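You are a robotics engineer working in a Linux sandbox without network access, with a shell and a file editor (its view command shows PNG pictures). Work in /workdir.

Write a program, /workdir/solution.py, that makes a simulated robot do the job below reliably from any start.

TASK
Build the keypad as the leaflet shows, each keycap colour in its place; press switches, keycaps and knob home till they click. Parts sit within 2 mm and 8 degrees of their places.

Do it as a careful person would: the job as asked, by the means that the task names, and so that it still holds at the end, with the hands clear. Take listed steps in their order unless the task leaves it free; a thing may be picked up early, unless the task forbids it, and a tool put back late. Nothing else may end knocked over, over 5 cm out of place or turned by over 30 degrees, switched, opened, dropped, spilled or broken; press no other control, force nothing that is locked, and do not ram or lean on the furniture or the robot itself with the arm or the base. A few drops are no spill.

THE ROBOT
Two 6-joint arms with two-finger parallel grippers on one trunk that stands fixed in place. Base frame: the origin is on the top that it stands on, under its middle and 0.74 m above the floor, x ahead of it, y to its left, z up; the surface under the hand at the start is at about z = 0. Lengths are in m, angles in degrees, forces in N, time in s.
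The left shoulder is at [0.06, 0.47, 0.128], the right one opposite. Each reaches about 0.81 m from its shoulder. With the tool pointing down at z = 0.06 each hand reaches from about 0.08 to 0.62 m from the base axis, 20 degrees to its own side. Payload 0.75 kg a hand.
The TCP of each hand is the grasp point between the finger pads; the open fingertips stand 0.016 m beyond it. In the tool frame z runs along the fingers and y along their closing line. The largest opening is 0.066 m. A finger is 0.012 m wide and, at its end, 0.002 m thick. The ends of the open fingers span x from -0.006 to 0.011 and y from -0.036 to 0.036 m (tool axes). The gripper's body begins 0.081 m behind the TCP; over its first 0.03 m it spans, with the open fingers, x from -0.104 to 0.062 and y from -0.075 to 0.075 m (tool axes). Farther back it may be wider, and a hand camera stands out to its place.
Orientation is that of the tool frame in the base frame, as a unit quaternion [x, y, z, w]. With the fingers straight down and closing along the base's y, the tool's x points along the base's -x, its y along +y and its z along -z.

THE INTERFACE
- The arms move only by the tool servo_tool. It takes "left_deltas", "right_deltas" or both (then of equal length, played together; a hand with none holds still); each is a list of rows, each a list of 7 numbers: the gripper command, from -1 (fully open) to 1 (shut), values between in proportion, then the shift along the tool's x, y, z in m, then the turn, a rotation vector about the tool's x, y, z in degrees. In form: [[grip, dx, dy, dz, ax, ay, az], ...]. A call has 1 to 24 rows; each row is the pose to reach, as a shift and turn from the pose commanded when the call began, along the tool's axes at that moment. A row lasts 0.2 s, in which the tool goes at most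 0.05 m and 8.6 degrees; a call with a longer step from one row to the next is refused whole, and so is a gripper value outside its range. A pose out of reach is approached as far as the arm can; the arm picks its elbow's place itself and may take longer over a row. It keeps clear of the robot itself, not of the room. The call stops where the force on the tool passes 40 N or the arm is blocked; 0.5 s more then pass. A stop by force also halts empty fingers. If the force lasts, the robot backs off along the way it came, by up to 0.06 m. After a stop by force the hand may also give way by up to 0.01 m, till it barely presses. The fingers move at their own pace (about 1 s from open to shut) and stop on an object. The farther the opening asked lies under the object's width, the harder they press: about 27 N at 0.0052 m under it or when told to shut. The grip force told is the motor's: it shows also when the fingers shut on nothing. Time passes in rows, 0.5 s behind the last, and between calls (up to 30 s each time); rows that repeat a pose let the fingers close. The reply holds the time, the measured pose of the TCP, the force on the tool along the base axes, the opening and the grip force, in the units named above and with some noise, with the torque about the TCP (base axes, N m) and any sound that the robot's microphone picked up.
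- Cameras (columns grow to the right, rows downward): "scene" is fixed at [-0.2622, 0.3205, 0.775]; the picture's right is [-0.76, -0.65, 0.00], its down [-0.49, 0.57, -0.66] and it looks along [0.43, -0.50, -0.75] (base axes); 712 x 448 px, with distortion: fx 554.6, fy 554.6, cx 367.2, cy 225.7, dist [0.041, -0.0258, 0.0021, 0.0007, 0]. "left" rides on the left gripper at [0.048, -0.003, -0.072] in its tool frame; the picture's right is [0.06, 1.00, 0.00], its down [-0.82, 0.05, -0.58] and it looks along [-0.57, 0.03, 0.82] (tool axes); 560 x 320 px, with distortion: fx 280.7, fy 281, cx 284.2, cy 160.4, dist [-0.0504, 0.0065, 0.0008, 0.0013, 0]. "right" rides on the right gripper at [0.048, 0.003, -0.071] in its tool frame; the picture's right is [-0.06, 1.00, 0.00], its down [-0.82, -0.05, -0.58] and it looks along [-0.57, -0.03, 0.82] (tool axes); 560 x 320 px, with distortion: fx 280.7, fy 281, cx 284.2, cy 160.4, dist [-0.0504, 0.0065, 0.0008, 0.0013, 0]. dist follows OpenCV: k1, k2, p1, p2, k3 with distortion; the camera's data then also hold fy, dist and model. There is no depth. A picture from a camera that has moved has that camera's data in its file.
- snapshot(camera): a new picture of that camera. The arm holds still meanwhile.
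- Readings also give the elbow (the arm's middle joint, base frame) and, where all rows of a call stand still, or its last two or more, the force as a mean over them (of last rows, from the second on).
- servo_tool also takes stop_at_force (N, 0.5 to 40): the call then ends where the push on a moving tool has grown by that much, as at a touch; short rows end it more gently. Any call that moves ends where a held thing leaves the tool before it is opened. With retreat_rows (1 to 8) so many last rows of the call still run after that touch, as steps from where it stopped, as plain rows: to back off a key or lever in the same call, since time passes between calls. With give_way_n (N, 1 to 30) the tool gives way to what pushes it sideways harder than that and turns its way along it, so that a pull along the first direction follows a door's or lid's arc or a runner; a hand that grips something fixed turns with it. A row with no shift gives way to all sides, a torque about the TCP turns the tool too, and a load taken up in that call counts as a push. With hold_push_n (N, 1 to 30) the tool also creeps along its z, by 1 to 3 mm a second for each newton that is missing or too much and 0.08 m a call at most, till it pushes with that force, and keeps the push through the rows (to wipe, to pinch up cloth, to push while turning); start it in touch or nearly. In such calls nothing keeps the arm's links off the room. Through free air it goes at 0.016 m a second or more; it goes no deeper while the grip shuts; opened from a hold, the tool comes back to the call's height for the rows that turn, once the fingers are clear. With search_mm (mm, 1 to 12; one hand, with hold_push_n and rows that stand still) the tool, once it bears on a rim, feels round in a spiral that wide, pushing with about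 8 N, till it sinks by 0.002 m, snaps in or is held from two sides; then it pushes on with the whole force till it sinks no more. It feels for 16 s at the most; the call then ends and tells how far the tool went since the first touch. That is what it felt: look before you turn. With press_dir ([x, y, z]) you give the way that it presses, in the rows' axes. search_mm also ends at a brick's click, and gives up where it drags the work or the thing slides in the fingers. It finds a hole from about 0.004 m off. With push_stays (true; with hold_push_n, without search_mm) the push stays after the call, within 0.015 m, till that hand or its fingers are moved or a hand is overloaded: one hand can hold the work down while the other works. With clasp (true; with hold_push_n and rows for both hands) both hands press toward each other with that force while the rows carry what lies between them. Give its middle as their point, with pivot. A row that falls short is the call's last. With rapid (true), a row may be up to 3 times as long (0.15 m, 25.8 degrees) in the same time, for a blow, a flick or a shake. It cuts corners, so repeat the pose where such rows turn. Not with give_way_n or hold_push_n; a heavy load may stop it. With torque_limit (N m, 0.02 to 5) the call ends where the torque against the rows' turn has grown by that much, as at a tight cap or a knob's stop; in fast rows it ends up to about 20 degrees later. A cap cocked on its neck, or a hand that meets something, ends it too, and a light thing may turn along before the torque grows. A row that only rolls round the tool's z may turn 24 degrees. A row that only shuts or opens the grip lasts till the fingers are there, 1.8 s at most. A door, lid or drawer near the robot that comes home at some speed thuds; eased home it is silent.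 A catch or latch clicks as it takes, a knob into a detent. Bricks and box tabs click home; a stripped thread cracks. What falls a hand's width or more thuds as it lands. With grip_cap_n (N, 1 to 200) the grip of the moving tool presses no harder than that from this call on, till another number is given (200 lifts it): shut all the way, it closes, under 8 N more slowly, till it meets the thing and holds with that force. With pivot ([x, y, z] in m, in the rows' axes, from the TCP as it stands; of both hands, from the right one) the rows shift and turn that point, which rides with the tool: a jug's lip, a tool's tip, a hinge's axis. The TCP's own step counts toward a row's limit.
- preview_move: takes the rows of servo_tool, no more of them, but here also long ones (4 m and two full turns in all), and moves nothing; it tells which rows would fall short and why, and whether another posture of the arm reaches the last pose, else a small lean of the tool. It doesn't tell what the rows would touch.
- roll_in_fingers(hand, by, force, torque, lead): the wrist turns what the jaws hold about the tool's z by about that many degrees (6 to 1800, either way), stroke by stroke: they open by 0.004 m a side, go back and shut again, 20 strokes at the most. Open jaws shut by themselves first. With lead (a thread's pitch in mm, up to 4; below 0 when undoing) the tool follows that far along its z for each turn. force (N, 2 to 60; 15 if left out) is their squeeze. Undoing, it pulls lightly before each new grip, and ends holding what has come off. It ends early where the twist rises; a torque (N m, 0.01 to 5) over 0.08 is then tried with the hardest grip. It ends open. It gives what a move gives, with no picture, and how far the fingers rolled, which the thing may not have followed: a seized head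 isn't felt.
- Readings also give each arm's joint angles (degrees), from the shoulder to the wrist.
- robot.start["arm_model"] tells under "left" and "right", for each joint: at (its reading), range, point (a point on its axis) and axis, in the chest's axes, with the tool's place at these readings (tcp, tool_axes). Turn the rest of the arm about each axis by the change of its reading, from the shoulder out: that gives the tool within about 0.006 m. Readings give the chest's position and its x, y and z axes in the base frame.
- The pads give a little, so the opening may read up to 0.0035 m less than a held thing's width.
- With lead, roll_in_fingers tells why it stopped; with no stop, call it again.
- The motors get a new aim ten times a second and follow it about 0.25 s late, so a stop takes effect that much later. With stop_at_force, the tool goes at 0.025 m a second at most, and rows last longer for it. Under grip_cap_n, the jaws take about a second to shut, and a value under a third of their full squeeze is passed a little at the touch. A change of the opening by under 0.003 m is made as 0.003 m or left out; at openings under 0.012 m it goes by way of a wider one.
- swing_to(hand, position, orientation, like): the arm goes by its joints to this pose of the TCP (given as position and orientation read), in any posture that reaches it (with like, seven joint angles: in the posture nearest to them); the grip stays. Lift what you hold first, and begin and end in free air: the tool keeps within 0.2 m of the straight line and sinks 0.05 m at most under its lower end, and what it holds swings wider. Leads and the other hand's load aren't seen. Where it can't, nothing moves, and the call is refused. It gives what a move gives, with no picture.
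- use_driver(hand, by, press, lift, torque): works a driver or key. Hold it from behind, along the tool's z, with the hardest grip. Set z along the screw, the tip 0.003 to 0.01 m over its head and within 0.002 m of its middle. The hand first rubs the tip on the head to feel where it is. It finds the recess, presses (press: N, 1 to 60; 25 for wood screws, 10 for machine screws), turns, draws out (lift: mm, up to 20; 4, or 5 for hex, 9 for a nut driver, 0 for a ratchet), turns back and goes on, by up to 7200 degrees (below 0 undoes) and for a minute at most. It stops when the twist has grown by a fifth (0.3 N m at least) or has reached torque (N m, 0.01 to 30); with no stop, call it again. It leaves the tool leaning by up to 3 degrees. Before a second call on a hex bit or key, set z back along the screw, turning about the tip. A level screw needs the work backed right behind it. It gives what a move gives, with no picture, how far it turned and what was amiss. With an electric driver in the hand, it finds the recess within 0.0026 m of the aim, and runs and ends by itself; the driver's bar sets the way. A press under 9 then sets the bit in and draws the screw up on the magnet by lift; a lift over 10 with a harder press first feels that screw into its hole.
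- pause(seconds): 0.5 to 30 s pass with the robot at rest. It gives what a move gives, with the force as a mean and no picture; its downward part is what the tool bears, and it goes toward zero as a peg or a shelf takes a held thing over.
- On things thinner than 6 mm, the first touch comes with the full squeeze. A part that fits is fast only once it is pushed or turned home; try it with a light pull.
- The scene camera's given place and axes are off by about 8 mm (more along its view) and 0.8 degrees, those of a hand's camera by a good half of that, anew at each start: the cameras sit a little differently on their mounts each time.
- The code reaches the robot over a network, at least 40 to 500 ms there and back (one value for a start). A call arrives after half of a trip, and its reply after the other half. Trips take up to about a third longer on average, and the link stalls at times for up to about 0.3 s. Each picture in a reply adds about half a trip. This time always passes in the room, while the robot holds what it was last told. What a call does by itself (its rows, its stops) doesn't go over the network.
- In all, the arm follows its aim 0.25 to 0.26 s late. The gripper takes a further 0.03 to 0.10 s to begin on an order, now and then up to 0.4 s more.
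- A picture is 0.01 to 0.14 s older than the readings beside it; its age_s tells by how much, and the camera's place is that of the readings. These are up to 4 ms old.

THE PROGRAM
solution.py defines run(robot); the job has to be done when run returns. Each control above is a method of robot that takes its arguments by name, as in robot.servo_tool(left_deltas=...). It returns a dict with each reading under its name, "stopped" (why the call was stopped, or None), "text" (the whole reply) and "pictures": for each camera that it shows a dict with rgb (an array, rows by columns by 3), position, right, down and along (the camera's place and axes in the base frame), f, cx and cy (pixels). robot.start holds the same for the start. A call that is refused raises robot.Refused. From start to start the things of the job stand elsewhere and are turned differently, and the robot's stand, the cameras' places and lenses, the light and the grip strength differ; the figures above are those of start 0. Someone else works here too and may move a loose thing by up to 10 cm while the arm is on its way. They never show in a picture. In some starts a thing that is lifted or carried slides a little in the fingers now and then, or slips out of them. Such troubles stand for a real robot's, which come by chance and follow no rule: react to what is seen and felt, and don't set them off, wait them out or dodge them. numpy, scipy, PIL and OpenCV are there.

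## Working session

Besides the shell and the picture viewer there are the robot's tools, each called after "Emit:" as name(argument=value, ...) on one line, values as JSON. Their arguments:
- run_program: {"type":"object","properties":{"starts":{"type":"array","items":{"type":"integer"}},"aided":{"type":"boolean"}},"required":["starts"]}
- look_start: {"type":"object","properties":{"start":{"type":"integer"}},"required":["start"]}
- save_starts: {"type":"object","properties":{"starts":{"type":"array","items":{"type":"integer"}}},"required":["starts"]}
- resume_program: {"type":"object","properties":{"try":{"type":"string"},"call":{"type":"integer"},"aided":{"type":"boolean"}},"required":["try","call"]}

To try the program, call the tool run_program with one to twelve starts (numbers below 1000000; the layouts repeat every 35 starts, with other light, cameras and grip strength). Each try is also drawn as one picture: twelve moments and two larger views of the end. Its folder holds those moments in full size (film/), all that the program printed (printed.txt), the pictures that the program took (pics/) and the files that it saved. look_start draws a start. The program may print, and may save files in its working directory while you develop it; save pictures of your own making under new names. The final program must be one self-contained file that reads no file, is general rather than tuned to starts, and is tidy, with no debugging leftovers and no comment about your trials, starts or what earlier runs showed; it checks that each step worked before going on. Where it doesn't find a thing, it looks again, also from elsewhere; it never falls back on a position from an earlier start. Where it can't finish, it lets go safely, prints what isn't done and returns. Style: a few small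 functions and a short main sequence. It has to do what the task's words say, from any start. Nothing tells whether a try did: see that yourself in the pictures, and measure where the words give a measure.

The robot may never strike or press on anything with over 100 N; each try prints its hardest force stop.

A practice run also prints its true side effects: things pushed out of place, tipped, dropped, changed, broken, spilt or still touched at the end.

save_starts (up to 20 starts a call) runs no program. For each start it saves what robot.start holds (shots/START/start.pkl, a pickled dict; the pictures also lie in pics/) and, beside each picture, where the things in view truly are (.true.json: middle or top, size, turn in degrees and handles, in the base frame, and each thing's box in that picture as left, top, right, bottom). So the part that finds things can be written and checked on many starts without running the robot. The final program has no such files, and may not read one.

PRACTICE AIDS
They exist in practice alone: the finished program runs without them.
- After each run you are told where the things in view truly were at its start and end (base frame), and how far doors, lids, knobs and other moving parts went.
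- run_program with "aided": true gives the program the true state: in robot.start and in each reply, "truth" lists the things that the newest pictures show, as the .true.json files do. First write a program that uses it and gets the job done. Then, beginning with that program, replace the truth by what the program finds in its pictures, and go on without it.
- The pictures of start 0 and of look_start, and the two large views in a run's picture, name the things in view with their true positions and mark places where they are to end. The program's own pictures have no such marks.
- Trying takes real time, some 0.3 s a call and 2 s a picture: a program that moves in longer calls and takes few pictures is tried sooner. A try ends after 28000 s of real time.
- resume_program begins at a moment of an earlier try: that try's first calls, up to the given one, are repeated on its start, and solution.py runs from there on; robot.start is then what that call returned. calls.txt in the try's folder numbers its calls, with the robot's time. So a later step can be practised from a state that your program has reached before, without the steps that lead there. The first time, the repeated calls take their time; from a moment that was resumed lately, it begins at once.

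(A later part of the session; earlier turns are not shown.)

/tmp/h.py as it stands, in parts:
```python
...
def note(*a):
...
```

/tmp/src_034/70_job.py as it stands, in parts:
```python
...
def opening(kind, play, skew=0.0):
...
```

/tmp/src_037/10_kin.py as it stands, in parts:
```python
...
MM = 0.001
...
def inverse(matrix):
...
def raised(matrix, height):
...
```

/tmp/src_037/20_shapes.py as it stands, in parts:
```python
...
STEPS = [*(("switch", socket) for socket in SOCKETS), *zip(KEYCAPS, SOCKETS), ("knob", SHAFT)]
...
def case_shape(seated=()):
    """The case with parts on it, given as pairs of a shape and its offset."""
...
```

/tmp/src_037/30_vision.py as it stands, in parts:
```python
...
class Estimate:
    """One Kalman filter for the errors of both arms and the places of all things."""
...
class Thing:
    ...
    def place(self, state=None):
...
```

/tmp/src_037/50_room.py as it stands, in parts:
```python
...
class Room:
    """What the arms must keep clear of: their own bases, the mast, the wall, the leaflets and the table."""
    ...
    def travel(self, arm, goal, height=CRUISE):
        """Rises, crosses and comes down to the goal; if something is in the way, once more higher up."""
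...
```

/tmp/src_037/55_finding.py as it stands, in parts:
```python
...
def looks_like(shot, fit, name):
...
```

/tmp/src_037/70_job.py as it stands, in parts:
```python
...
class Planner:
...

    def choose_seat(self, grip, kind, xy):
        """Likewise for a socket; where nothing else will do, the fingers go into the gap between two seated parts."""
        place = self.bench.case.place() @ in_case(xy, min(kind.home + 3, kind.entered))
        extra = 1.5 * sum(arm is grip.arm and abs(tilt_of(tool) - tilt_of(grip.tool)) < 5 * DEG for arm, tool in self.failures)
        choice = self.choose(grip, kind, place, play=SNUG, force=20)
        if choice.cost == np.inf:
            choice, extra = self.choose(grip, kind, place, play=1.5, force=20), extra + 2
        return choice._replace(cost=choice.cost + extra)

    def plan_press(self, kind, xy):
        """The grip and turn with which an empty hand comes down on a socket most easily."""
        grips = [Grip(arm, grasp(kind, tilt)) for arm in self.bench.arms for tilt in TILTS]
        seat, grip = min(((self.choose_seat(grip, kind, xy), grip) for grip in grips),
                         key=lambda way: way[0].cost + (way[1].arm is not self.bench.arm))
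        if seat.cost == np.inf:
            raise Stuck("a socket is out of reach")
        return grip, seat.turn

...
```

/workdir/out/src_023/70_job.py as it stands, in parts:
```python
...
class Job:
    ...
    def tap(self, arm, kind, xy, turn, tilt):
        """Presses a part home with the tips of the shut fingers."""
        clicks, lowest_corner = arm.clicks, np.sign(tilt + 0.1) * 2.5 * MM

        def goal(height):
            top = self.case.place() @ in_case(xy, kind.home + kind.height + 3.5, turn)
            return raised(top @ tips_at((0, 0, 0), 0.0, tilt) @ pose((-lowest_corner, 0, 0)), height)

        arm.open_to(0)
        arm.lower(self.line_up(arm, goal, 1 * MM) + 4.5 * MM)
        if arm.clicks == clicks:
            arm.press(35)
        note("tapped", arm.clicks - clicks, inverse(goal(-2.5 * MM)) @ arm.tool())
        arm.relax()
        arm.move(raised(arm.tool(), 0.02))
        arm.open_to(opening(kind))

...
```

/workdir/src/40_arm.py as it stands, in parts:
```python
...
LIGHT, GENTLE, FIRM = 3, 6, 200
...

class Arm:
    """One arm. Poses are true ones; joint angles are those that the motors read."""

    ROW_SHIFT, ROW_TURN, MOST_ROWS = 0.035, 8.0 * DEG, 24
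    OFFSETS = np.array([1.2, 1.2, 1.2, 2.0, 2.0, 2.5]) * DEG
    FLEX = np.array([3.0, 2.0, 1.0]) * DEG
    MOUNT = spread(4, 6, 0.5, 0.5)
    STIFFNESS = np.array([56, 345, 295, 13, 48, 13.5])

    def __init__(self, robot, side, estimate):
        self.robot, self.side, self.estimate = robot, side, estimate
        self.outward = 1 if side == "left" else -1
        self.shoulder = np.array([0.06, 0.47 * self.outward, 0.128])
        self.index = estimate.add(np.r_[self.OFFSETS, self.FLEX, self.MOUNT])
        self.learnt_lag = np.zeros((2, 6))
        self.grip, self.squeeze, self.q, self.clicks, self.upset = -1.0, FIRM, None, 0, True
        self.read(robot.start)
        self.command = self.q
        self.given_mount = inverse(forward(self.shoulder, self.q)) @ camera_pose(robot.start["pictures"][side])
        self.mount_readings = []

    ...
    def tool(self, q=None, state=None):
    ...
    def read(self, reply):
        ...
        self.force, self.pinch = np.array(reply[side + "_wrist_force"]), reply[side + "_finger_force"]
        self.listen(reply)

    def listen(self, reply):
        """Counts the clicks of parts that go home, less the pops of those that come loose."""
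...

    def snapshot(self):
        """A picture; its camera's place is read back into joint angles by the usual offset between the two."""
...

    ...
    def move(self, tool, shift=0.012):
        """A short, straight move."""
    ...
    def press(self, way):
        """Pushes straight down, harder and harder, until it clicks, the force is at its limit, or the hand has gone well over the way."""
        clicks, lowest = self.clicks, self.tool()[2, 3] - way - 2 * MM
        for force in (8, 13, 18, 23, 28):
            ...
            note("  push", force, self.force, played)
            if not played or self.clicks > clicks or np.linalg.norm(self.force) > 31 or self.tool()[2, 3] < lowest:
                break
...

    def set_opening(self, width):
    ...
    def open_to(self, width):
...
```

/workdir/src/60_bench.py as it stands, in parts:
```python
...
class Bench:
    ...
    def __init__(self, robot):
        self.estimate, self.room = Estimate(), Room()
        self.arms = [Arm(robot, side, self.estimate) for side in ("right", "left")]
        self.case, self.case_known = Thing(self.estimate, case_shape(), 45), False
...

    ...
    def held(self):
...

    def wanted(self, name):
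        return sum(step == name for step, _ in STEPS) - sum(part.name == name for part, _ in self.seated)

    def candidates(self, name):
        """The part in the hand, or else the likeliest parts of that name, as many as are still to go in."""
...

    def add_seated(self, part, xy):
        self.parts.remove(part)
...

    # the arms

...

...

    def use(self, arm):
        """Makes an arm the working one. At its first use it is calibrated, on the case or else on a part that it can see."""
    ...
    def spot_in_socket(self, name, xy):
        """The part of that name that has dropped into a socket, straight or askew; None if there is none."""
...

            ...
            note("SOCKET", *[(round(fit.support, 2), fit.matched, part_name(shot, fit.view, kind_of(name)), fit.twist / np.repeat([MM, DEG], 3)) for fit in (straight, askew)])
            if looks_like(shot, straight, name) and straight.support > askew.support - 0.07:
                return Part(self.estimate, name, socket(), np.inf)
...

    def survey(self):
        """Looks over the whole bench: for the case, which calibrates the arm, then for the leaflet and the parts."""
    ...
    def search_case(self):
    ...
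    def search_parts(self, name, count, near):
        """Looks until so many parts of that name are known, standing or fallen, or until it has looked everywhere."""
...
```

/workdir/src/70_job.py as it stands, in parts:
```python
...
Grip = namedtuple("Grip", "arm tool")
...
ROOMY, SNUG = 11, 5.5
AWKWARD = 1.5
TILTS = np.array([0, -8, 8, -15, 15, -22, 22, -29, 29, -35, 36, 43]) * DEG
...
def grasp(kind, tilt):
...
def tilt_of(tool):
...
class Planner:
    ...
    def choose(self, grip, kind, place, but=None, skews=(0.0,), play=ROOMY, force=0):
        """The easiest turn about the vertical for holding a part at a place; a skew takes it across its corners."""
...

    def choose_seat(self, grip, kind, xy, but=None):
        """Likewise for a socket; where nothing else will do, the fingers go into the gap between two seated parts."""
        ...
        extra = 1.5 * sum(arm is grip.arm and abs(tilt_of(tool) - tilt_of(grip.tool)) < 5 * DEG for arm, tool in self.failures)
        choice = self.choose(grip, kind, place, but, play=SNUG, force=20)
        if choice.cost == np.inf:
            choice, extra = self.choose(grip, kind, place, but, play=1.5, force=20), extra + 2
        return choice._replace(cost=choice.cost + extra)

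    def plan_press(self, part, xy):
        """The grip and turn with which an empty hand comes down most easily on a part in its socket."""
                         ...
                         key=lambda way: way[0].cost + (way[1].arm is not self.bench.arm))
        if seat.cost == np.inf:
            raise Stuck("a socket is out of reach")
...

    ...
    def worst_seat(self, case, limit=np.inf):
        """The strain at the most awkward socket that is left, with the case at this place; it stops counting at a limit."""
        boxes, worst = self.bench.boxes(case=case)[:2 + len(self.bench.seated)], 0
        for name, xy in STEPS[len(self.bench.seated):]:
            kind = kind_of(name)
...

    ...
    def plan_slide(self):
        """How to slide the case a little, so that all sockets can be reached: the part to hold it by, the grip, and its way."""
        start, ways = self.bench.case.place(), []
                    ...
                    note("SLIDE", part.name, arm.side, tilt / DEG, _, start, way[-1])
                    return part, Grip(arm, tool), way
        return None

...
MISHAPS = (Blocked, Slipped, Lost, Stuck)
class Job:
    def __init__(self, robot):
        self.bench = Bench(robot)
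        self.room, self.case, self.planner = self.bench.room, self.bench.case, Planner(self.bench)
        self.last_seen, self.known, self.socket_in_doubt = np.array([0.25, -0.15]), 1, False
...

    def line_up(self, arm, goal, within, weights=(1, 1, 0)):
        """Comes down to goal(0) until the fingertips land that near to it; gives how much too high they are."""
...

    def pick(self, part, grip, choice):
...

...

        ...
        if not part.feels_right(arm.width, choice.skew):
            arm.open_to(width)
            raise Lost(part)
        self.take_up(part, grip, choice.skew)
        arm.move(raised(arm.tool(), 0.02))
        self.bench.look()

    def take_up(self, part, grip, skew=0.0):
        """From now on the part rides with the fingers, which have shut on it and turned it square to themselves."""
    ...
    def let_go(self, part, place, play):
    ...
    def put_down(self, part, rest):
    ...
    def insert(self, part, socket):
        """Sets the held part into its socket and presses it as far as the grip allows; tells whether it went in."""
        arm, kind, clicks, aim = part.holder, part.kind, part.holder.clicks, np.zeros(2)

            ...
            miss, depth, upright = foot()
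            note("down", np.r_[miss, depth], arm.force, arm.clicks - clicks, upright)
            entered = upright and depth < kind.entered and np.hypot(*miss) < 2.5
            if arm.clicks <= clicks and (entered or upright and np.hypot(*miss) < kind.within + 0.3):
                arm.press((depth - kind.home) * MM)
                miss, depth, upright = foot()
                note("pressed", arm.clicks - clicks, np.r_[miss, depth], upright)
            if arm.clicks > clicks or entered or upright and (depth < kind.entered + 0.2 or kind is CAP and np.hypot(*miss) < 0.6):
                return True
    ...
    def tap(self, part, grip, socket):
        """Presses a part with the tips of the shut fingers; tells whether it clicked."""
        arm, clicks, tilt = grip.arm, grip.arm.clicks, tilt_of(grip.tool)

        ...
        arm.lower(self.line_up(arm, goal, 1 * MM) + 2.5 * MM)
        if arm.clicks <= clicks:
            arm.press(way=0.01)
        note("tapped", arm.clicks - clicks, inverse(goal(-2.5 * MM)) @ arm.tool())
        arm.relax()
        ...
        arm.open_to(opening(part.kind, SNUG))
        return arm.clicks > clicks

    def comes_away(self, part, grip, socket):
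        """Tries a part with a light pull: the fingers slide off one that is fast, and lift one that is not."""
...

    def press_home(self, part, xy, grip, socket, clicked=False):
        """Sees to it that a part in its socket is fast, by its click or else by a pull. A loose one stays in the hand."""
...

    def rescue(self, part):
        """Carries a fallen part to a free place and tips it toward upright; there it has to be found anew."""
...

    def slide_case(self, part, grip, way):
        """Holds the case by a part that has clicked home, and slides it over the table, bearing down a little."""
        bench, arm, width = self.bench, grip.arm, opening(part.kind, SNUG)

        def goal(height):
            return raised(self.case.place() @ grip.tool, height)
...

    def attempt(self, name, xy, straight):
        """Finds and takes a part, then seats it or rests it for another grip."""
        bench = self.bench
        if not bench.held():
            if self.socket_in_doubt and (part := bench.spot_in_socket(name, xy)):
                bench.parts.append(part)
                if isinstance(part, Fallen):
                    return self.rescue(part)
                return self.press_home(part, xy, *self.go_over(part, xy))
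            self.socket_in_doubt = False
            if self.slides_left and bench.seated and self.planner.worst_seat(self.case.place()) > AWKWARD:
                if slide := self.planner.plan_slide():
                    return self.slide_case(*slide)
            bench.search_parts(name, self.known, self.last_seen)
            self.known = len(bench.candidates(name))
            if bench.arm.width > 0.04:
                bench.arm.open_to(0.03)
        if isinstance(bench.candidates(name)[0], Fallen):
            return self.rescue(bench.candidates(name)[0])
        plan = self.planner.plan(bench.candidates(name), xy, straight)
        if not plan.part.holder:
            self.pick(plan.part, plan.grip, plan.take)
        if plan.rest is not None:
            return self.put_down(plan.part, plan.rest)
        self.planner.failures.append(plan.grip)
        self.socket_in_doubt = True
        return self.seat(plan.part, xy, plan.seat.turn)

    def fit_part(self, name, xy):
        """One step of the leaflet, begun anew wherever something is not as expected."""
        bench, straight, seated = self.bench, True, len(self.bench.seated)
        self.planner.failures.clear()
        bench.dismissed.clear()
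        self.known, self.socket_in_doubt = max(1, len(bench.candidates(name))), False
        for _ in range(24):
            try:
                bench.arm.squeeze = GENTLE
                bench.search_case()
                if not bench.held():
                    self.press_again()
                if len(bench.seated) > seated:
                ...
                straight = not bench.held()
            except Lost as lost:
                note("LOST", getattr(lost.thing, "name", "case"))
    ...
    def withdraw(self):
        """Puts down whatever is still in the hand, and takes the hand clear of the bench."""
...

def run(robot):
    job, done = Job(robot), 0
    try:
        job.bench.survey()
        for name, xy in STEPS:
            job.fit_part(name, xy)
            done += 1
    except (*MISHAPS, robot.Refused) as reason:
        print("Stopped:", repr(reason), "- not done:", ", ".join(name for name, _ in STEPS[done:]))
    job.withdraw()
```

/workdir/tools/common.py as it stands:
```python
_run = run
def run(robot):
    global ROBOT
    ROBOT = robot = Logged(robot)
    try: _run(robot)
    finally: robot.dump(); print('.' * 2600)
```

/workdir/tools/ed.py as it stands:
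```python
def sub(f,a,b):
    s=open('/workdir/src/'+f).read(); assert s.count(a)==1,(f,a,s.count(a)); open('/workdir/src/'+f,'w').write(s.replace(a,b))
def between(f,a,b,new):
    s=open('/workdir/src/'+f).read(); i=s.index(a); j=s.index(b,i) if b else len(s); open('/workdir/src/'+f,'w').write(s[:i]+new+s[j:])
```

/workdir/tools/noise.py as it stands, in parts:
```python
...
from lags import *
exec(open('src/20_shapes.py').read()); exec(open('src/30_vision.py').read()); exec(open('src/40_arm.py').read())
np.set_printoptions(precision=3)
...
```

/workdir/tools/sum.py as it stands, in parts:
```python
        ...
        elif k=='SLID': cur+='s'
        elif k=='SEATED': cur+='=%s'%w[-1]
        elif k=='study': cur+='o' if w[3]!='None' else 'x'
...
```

View /workdir/out/m.png

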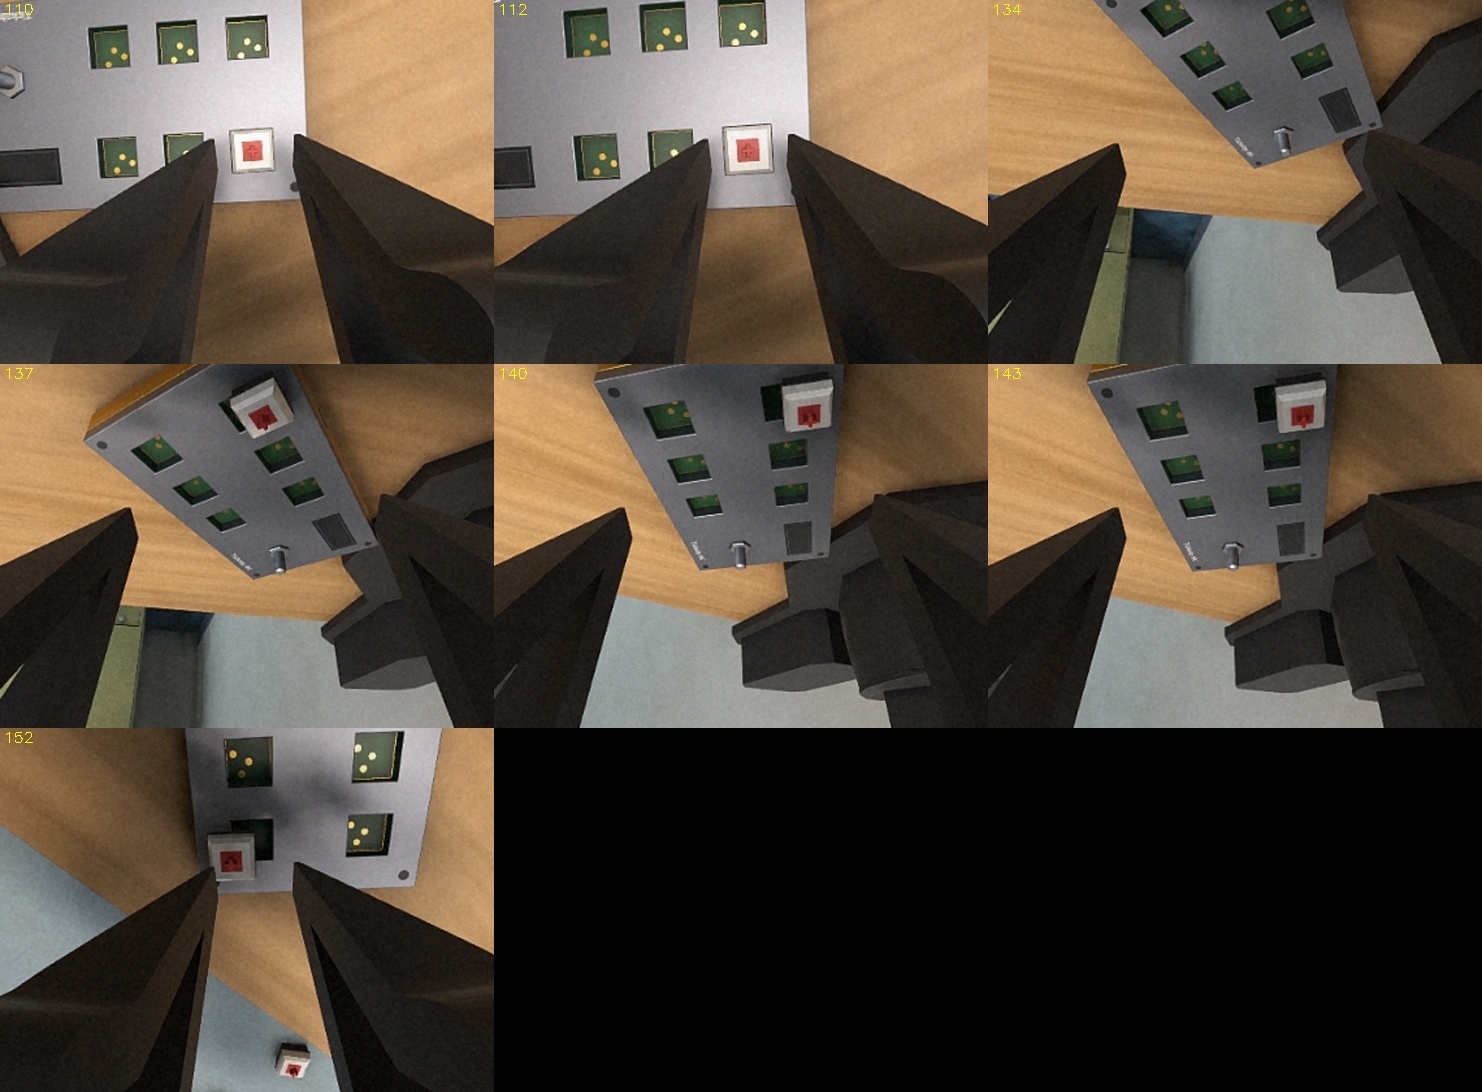

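```bash
cd /workdir; cat > /tmp/e.py <<'E'
exec(open('tools/ed.py').read())
f='40_arm.py'
sub(f,'''class Arm:
''','''class Ear:
    """Counts the clicks of parts that go home, less the pops of those that come loose."""

    def __init__(self):
        self.clicks = 0

    def listen(self, reply):
        heard = " ".join(re.findall(r"heard: (.*)", reply["text"]))
        self.clicks += heard.count("snap") - heard.count("pop")


class Arm:
''')
between(f,'''        self.listen(reply)

    def listen(self, reply):''','    def snapshot','''        self.ear.listen(reply)

''')
sub(f,'''        self.listen(reply)
        picture''','''        self.ear.listen(reply)
        picture''')
sub(f,'''    def __init__(self, robot, side, estimate):
        self.robot, self.side, self.estimate = robot, side, estimate''','''    def __init__(self, robot, side, estimate, ear):
        self.robot, self.side, self.estimate, self.ear = robot, side, estimate, ear''')
sub(f,"self.grip, self.squeeze, self.q, self.clicks, self.upset = -1.0, FIRM, None, 0, True","self.grip, self.squeeze, self.q, self.upset = -1.0, FIRM, None, True")
sub(f,"clicks, lowest = self.clicks, self.tool()[2, 3] - way - 2 * MM","lowest = self.tool()[2, 3] - way - 2 * MM")
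sub(f,"self.clicks > clicks or","self.ear.clicks > 0 or")
f='60_bench.py'
sub(f,'''        self.estimate, self.room = Estimate(), Room()
        self.arms = [Arm(robot, side, self.estimate) for''','''        self.estimate, self.room, self.ear = Estimate(), Room(), Ear()
        self.arms = [Arm(robot, side, self.estimate, self.ear) for''')
between(f,'    def wanted(','    def candidates','''    def open_steps(self):
        return [step for step in STEPS if step not in [(part.name, xy) for part, xy in self.seated]]

    def wanted(self, name):
        return sum(step == name for step, _ in self.open_steps())

''')
between(f,'    def add_seated(','    # the arms','''    def set_seated(self, seated):
        self.seated = seated
        self.case.shape = case_shape([(part.shape, (*xy, part.kind.home)) for part, xy in seated])

''')
f='70_job.py'
sub(f,"for name, xy in STEPS[len(self.bench.seated):]:","for name, xy in self.bench.open_steps():")
sub(f,"                    return part, Grip(arm, tool), way","                    return part, xy, Grip(arm, tool), way")
sub(f,'the part to hold it by, the grip, and its way.','the part to hold it by and its socket, the grip, the way.')
between(f,'        self.room, self.case, self.planner = ','    def line_up','''        self.room, self.case, self.ear, self.planner = self.bench.room, self.bench.case, self.bench.ear, Planner(self.bench)
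        self.last_seen, self.known, self.step_in_doubt, self.slides_left = np.array([0.25, -0.15]), 1, None, 2

    def clicked(self):
        """Whether the part of this step has been heard to go home."""
        return self.ear.clicks > 0

''')
sub(f,"arm, kind, clicks, aim = part.holder, part.kind, part.holder.clicks, np.zeros(2)","arm, kind, aim = part.holder, part.kind, np.zeros(2)")
sub(f,"arm.force, arm.clicks - clicks, upright","arm.force, self.ear.clicks, upright")
sub(f,"if arm.clicks <= clicks and (entered","if not self.clicked() and (entered")
sub(f,'note("pressed", arm.clicks - clicks,','note("pressed", self.ear.clicks,')
sub(f,"if arm.clicks > clicks or entered","if self.clicked() or entered")
sub(f,'''shut fingers; tells whether it clicked."""
        arm, clicks, tilt = grip.arm, grip.arm.clicks, tilt_of(grip.tool)''','''shut fingers."""
        arm, tilt = grip.arm, tilt_of(grip.tool)''')
sub(f,"        if arm.clicks <= clicks:\n","        if not self.clicked():\n")
sub(f,'note("tapped", arm.clicks - clicks,','note("tapped", self.ear.clicks,')
sub(f,"        return arm.clicks > clicks\n","")
between(f,'    def press_home(','    def rescue(','''    def press_home(self, part, grip, xy, socket):
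        """Sees to it that a part in its socket is fast, by its click or else by a pull. A loose one stays in the hand."""
        note("first", self.ear.clicks)
        if not self.clicked():
            self.tap(part, grip, socket)
        if not self.clicked():
            if self.comes_away(part, grip, socket):
                return
            grip.arm.open_to(opening(part.kind, SNUG))
        self.bench.parts.remove(part)
        self.bench.set_seated([*self.bench.seated, (part, xy)])
        note("SEATED", part.name, self.ear.clicks)

    def seat(self, part, xy, turn):
        """Puts the held part in and presses it home."""
        arm, socket = part.holder, self.socket(xy, turn)
        if self.insert(part, socket):
            grip = Grip(arm, grasp(part.kind, tilt_of(inverse(socket(0)) @ arm.tool())))
            self.let_go(part, socket(part.kind.home), SNUG)
            self.press_home(part, grip, xy, socket)

    def seat_dropped(self, part, xy):
        """Presses home a part that has dropped into its socket by itself."""
        grip, turn = self.planner.plan_press(part.kind, xy)
        socket = self.socket(xy, turn)
        self.bench.use(grip.arm)
        grip.arm.set_opening(opening(part.kind, SNUG))
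        self.room.travel(grip.arm, socket(part.kind.home + 28) @ grip.tool)
        self.press_home(part, grip, xy, socket)

''')
sub(f,'''    def choose_seat(self, grip, kind, xy, but=None):''','''    def choose_seat(self, grip, kind, xy):''')
sub(f,"self.choose(grip, kind, place, but, play=SNUG, force=20)","self.choose(grip, kind, place, play=SNUG, force=20)")
sub(f,"self.choose(grip, kind, place, but, play=1.5, force=20)","self.choose(grip, kind, place, play=1.5, force=20)")
between(f,'    def plan_press(','        if seat.cost == np.inf','''    def plan_press(self, kind, xy):
        """The grip and turn with which an empty hand comes down on a socket most easily."""
        grips = [Grip(arm, grasp(kind, tilt)) for arm in self.bench.arms for tilt in TILTS]
        seat, grip = min(((self.choose_seat(grip, kind, xy), grip) for grip in grips),
                         key=lambda way: way[0].cost + (way[1].arm is not self.bench.arm))
''')
sub(f,"def slide_case(self, part, grip, way):","def slide_case(self, part, xy, grip, way):")
sub(f,'''bearing down a little."""''','''bearing down a little.

        If that part pops loose, its step has to be done again.
        """''')
sub(f,'''        arm.open_to(width)
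        arm.move(raised(arm.tool(), 0.028))
''','''        arm.open_to(width)
        arm.move(raised(arm.tool(), 0.028))
        if self.ear.clicks < 0:
            note("POPPED", part.name)
            bench.set_seated([seat for seat in bench.seated if seat != (part, xy)])
            self.step_in_doubt, self.last_seen = (part.name, xy), arm.tool()[:2, 3]
''')
between(f,'    def attempt(','            except Lost','''    def attempt(self, name, xy, straight):
        """Finds and takes a part, then seats it or rests it for another grip."""
        bench = self.bench
        bench.arm.squeeze = GENTLE
        bench.search_case()
        if not bench.held():
            if self.step_in_doubt == (name, xy) and (part := bench.spot_in_socket(name, xy)):
                bench.parts.append(part)
                return self.rescue(part) if isinstance(part, Fallen) else self.seat_dropped(part, xy)
            self.step_in_doubt = None
            if self.slides_left and bench.seated and self.planner.worst_seat(self.case.place()) > AWKWARD:
                if slide := self.planner.plan_slide():
                    return self.slide_case(*slide)
            bench.search_parts(name, self.known, self.last_seen)
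            self.known = len(bench.candidates(name))
            if bench.arm.width > 0.04:
                bench.arm.open_to(0.03)
        if isinstance(bench.candidates(name)[0], Fallen):
            return self.rescue(bench.candidates(name)[0])
        plan = self.planner.plan(bench.candidates(name), xy, straight)
        if not plan.part.holder:
            self.pick(plan.part, plan.grip, plan.take)
        if plan.rest is not None:
            return self.put_down(plan.part, plan.rest)
        self.planner.failures.append(plan.grip)
        self.step_in_doubt = (name, xy)
        return self.seat(plan.part, xy, plan.seat.turn)

    def fit_part(self, name, xy):
        """One step of the leaflet, begun anew wherever something is not as expected."""
        bench, straight, steps = self.bench, True, self.bench.open_steps()
        self.planner.failures.clear()
        bench.dismissed.clear()
        self.ear.clicks = 0
        self.known = np.clip(len(bench.candidates(name)) + (self.step_in_doubt == (name, xy)), 1, bench.wanted(name))
        for _ in range(22):
            try:
                self.attempt(name, xy, straight)
                if bench.open_steps() != steps:
                    return
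                straight = not bench.held()
''')
between(f,'def run(robot):',None,'''def run(robot):
    job = Job(robot)
    try:
        job.bench.survey()
        while steps := job.bench.open_steps():
            job.fit_part(*steps[0])
    except (*MISHAPS, robot.Refused) as reason:
        print("Stopped:", repr(reason), "- not done:", ", ".join(name for name, _ in job.bench.open_steps()))
    job.withdraw()
''')
E
python /tmp/e.py; grep -n "clicks\|socket_in_doubt\|add_seated" src/*.py tools/*.py | cut -c1-170
cat > tools/pop.py <<'E'
_slide = Job.slide_case
def slide_case(self, part, xy, grip, way):
    _slide(self, part, xy, grip, [way[0], *way[1:-1], raised(way[-1], 0.009 * (self.slides_left == 2))])
Job.slide_case = slide_case
E
sed -i "s/elif k=='SEATED': cur+='=%s'%w\[-1\]/elif k=='SEATED': cur+='=%s'%w[-1]/" tools/sum.py
tools/build.sh tools/pop.py tools/common.py
```

```text
src/40_arm.py:18:    """Counts the clicks of parts that go home, less the pops of those that come loose."""
src/40_arm.py:21:        self.clicks = 0
src/40_arm.py:25:        self.clicks += heard.count("snap") - heard.count("pop")
src/40_arm.py:204:        """Pushes straight down, harder and harder, until it clicks, the force is at its limit, or the hand has gone well over the way."""
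src/40_arm.py:210:            if not played or self.ear.clicks > 0 or np.linalg.norm(self.force) > 31 or self.tool()[2, 3] < lowest:
src/70_job.py:181:        return self.ear.clicks > 0
src/70_job.py:272:            note("down", np.r_[miss, depth], arm.force, self.ear.clicks, upright)
src/70_job.py:277:                note("pressed", self.ear.clicks, np.r_[miss, depth], upright)
src/70_job.py:298:        note("tapped", self.ear.clicks, inverse(goal(-2.5 * MM)) @ arm.tool())
src/70_job.py:328:        note("first", self.ear.clicks)
src/70_job.py:337:        note("SEATED", part.name, self.ear.clicks)
src/70_job.py:390:        if self.ear.clicks < 0:
src/70_job.py:428:        self.ear.clicks = 0
tools/x2.py:66:            before = arm.clicks
tools/x2.py:69:            if arm.clicks > before: break
tools/x5.py:26:                ok = job.seat(p, g, xy); b.add_seated(p, xy); note('DONE', ok); break
tools/x5.py:43:        if arm.clicks > len(b.seated): break
2026 solution.py
```

```bash
cd /workdir; cat > /tmp/e.py <<'E'
exec(open('tools/ed.py').read())
sub('60_bench.py',"            if looks_like(shot, straight, name) and straight.support > askew.support - 0.07:","            if self.ear.clicks > 0 or looks_like(shot, straight, name) and straight.support > askew.support - 0.07:")
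E
python /tmp/e.py; tools/build.sh tools/pop.py tools/common.py
```

```text
2026 solution.py
```

Emit:
run_program(starts=[29])

```text
start 29: the program ran to its end; ended at 846 s after 549 calls; force stops 1, the hardest at 42 N; side effects: kp switch4 is still touched; picture: runs/039_start29/film.png
truly, at the start (base frame, m): keypad case middle [0.037, -0.291, 0.016], turned -110.0 degrees; key switch middle [0.269, 0.086, 0.008], turned -176.0 degrees; red keycap middle [0.324, -0.192, 0.005], turned -68.0 degrees; key switch middle [0.2, -0.176, 0.008], turned -59.0 degrees; yellow keycap middle [0.225, -0.115, 0.005], turned -23.0 degrees; key switch middle [0.285, -0.084, 0.008], turned -44.0 degrees; green keycap middle [0.315, -0.348, 0.005], turned -40.0 degrees; key switch middle [0.231, 0.059, 0.008], turned 123.0 degrees; blue keycap middle [0.337, -0.289, 0.005], turned 62.0 degrees; key switch middle [0.133, 0.116, 0.008], turned 13.0 degrees; white keycap middle [0.238, 0.017, 0.005], turned 54.0 degrees; key switch middle [0.38, -0.176, 0.008], turned -19.0 degrees; purple keycap middle [0.263, -0.176, 0.005], turned 139.0 degrees; volume knob middle [0.378, -0.402, 0.008], turned -132.0 degrees; keypad leaflet middle [0.542, 0.007, 0.133], turned -92.0 degrees; blue timer module middle [0.283, 0.26, 0.006], turned -82.0 degrees
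truly, at the end (base frame, m): keypad case middle [0.076, -0.293, 0.016], turned -134.0 degrees; key switch middle [0.105, -0.292, 0.021], turned -44.0 degrees; red keycap middle [0.324, -0.192, 0.005], turned -68.0 degrees; key switch middle [0.087, -0.31, 0.021], turned -44.0 degrees; yellow keycap middle [0.225, -0.115, 0.005], turned -23.0 degrees; key switch middle [0.076, -0.264, 0.021], turned -134.0 degrees; green keycap middle [0.315, -0.348, 0.005], turned -40.0 degrees; key switch middle [0.094, -0.247, 0.021], turned -134.0 degrees; blue keycap middle [0.337, -0.289, 0.005], turned 62.0 degrees; key switch middle [0.325, -0.453, 0.182], turned 88.0 degrees; white keycap middle [0.238, 0.017, 0.005], turned 54.0 degrees; key switch middle [0.122, -0.275, 0.021], turned -44.0 degrees; purple keycap middle [0.263, -0.176, 0.005], turned 139.0 degrees; volume knob middle [0.378, -0.402, 0.008], turned -132.0 degrees; round buzzer middle [0.283, 0.335, 0.006], turned -90.0 degrees; controller chip middle [0.223, 0.335, 0.004], turned -85.0 degrees
.............................................................................................................................................................................................................................................................................................................................................................................................................................................................................................................................................................................................................................................................................................................................................................................................................................................................................................................................................................................................................................................................................................................................................................................................................................................................................................................................................................................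......................................................................................................................................................................................................................................................................................................................................................................................................................................................................................................................................................................................................................................................................................................................................................................................................................................................................................................................................................................................................................................................................................................................................................................................................................
```

```bash
cd /workdir; python tools/sum.py 039; python tools/calls.py 039_start29 stops | cut -c1-250; awk '$1>=300' runs/039_start29/printed.txt | grep -v "hold \|case \|line \|study\|^\.\.\." | cut -c1-170 | tail -60
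```

```text
039_start29 oooo+++++++++++++ <67 swi-22''ds'''d''d''dp'T=1 SLIDE(switch right@134)''' POPPED(switch@155)oooSe RESCUE(switch right@201)'SS+ <235 swi-8''''dp=1 <268 swi-15'''''dp=1 <304 swi-22'''dp=1 <332 swi-22''dp=1 <359 swi-29''dp=1 <385 swiL-15>ooooo'' <443 swi-35 LOST(switch@458)+ <462 swi-35''''dsp''dp''dp'dp''dp Stopped: Stuck('the place of the switch is out of reach') - not done: switch, red keycap, yellow keycap, green keycap, blue keycap, white keycap, purp 
503 servo r 3 772.3 [0.0731, -0.2745, 0.0288] 0.0147 24.2 [0.4, -1.5, 2.6] stopped in row 3 (right hand): the force on the tool passed its limit at 42 N (the readings are from after the stop); the commanded pose is now the measured one
 329  503.2 pressed 1 [-0.24 -0.03 13.41] True
 332  507.9 first 1
 332  507.9 SEATED switch 1
 332  507.9 PLAN switch right -22.00 1.43 None 0.00
 336  515.2 confirm 0.96 [-0.03  0.99  0.78] switch
 338  517.9 confirm 0.94 [-0.23 -0.12  0.44] switch
 342  525.5 grasp [ 1.   -0.41 -0.69] rpy [0.16 0.23 0.09] 15.00
 353  543.1 down [ 0.25  0.4  14.  ] [-0.1  1.   5.8] 0 True
 354  545.4   push 8 [-2.  -2.5 14.4] True
 356  546.4 pressed 1 [ 0.48  0.22 12.81] True
 359  551.7 first 1
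 359  551.7 SEATED switch 1
 359  551.7 PLAN switch right -29.00 2.41 None 0.00
 362  556.3 confirm 0.99 [ 0.68  0.55 -0.7 ] switch
 364  559.0 confirm 1.00 [-0.18  0.02  0.06] switch
 368  566.9 grasp [-0.6  -0.76 -1.  ] rpy [-0.03 -0.09 -0.08] 15.30
 379  583.2 down [ 0.29  0.1  12.83] [-1.7 -0.6 -0.5] 0 True
 380  585.5   push 8 [-1.8  3.2 18.3] True
 382  586.6 pressed 1 [ 0.58  0.26 12.26] True
 385  591.3 first 1
 385  591.3 SEATED switch 1
 385  591.3 PLAN switch left -15.00 4.85 [ 270. -100.    0.] rpy [ 0.  0. 45.] 0.00
 418  640.8 confirm 0.98 [-0.07 -0.36  0.38] switch
 420  643.0 confirm 0.91 [0.6  0.09 0.02] switch
 426  654.5 grasp [ 0.9  -0.   -1.43] rpy [-0.08  0.19 -0.23] 14.10
 440  673.6 rest [ 270.97 -100.52   -0.79] rpy [  0.15   0.32 134.93] [-2.5  4.1  2.6]
 443  677.9 PLAN switch right -35.00 2.57 None 0.00
 455  694.6 confirm None None None
 458  699.3 confirm None None None
 458  699.3 LOST switch
 461  703.2 found switch 0.34 [279.42 -79.28]
 462  707.2 PLAN switch right -35.00 3.01 None 0.00
 465  711.4 confirm 0.93 [-0.85 -0.5  -0.6 ] switch
 467  714.1 confirm 1.00 [0.02 0.05 0.29] switch
 471  721.8 grasp [ 0.52  0.13 -0.06] rpy [-0.05 -0.01 -0.17] 15.30
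 486  746.2 down [ 0.64 -0.31 17.47] [ 3.2  3.1 16. ] 0 True
 487  748.6   push 8 [-2.8  0.3 20.7] True
 488  750.0   push 13 [-4.6  0.9 21.3] True
 489  751.6   push 18 [-6.5  5.1 32.5] True
 491  752.8 SLID 0.98 [-0.33  0.08  5.67] rpy [ 0.09 -6.2  -0.54]
 491  752.8 pressed 0 [ 2.42 -0.47 18.57] False
 500  766.9 down [-0.42  0.29 18.79] [ 4.3  1.1 21.7] 0 True
 501  769.3   push 8 [-3.8 -0.8 22.3] True
 502  770.9   push 13 [-2.   3.9 30.6] True
 503  772.3   push 18 [ 0.4 -1.5  2.6] False
 505  773.4 pressed 0 [-0.93 -0.04 19.35] True
 514  787.9 down [ 0.07 -0.11 18.56] [ 2.  -1.2 18.9] 0 True
 515  790.2   push 8 [-1.8  2.3 19.5] True
 516  791.8   push 13 [-3.4 -0.8 28.3] True
 517  793.2   push 18 [-6.2  0.6 37.2] True
 519  794.5 pressed 0 [ 0.23 -0.2  18.63] True
 526  805.0 down [ 0.82  0.16 18.46] [ 1.7 -0.6 19.5] 0 True
 527  807.4   push 8 [ 0.1  4.4 22.1] True
 528  808.8   push 13 [-1.6  2.8 31.2] True
 530  810.0 pressed 0 [ 0.91  0.13 18.7 ] True
 539  824.5 down [ 0.45 -0.   18.71] [ 4.2  3.3 19.4] 0 True
 540  826.9   push 8 [-0.4  5.6 26.2] True
 541  828.3   push 13 [-0.2  5.2 31.7] True
 543  829.5 pressed 0 [ 0.58 -0.03 18.88] True
Stopped: Stuck('the place of the switch is out of reach') - not done: switch, red keycap, yellow keycap, green keycap, blue keycap, white keycap, purple keycap, knob
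```

```bash
cd /workdir; python tools/lg.py 039_start29 3 1.0 all 472-549; python tools/calls.py 039_start29 478-490 540-549 | cut -c1-200; ls runs/039_start29/film
```

```text
478 snapshot 
479 servo r 3 733.9 [0.0723, -0.2756, 0.042] 0.0147 23.8 [-0.5, 2.4, 4.5] 
480 servo r 6 735.9 [0.0722, -0.2758, 0.0378] 0.0147 24.5 [0.2, -0.1, 4.3] 
481 servo r 4 737.5 [0.0738, -0.2724, 0.0434] 0.0147 23.7 [0.9, 0.8, -7.9] 
482 servo r 7 739.7 [0.0721, -0.2763, 0.0365] 0.0147 23.9 [-1.2, 0.3, 4.8] 
483 servo r 4 741.3 [0.072, -0.2746, 0.0426] 0.0147 24.1 [-0.8, 0.3, -8.7] 
484 servo r 6 743.4 [0.0729, -0.2749, 0.0369] 0.0147 24.5 [-0.6, 0.1, 4.8] 
485 servo r 10 746.2 [0.073, -0.2749, 0.0338] 0.0147 24.1 [3.2, 3.1, 16.0] 
486 snapshot 
487 servo r 4 748.6 [0.073, -0.275, 0.0337] 0.0147 24.3 [-2.8, 0.3, 20.7] 
488 servo r 3 750.0 [0.0735, -0.2743, 0.0317] 0.0147 23.9 [-4.6, 0.9, 21.3] 
489 servo r 4 751.6 [0.0742, -0.2736, 0.0296] 0.0147 24.0 [-6.5, 5.1, 32.5] 
490 servo r 2 752.8 [0.0742, -0.2735, 0.0296] 0.0147 24.2 [3.2, 5.8, 6.5] 
540 servo r 4 826.9 [0.0736, -0.2741, 0.0291] 0.0147 24.0 [-0.4, 5.6, 26.2] 
541 servo r 3 828.3 [0.0736, -0.2739, 0.0291] 0.0147 23.8 [-0.2, 5.2, 31.7] 
542 servo r 2 829.5 [0.0736, -0.2739, 0.0292] 0.0147 23.5 [-1.1, 0.6, 3.6] 
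543 snapshot 
544 servo r 1 831.3 [0.0737, -0.2739, 0.0293] 0.0147 24.5 [-1.6, -0.6, -2.4] 
545 servo r 6 833.3 [0.0745, -0.2743, 0.0636] 0.0147 24.1 [-1.2, -0.2, -9.2] 
546 servo r 3 839.4 [0.075, -0.2736, 0.0645] 0.015 7.3 [0.0, 1.3, 1.2] 
547 swing r 0 840.5 [0.093, -0.2767, 0.0637] 0.015 7.9 [-4.5, -8.4, 0.0] 
548 previ r 19 None None None None None every row is in reach
549 servo r 19 845.5 [0.3325, -0.4562, 0.1951] 0.015 7.9 [1.7, 1.5, -4.5] 
00_0s.png
01_43s.png
02_68s.png
03_115s.png
04_162s.png
05_203s.png
06_283s.png
07_349s.png
08_480s.png
09_659s.png
10_732s.png
11_846s.png
```

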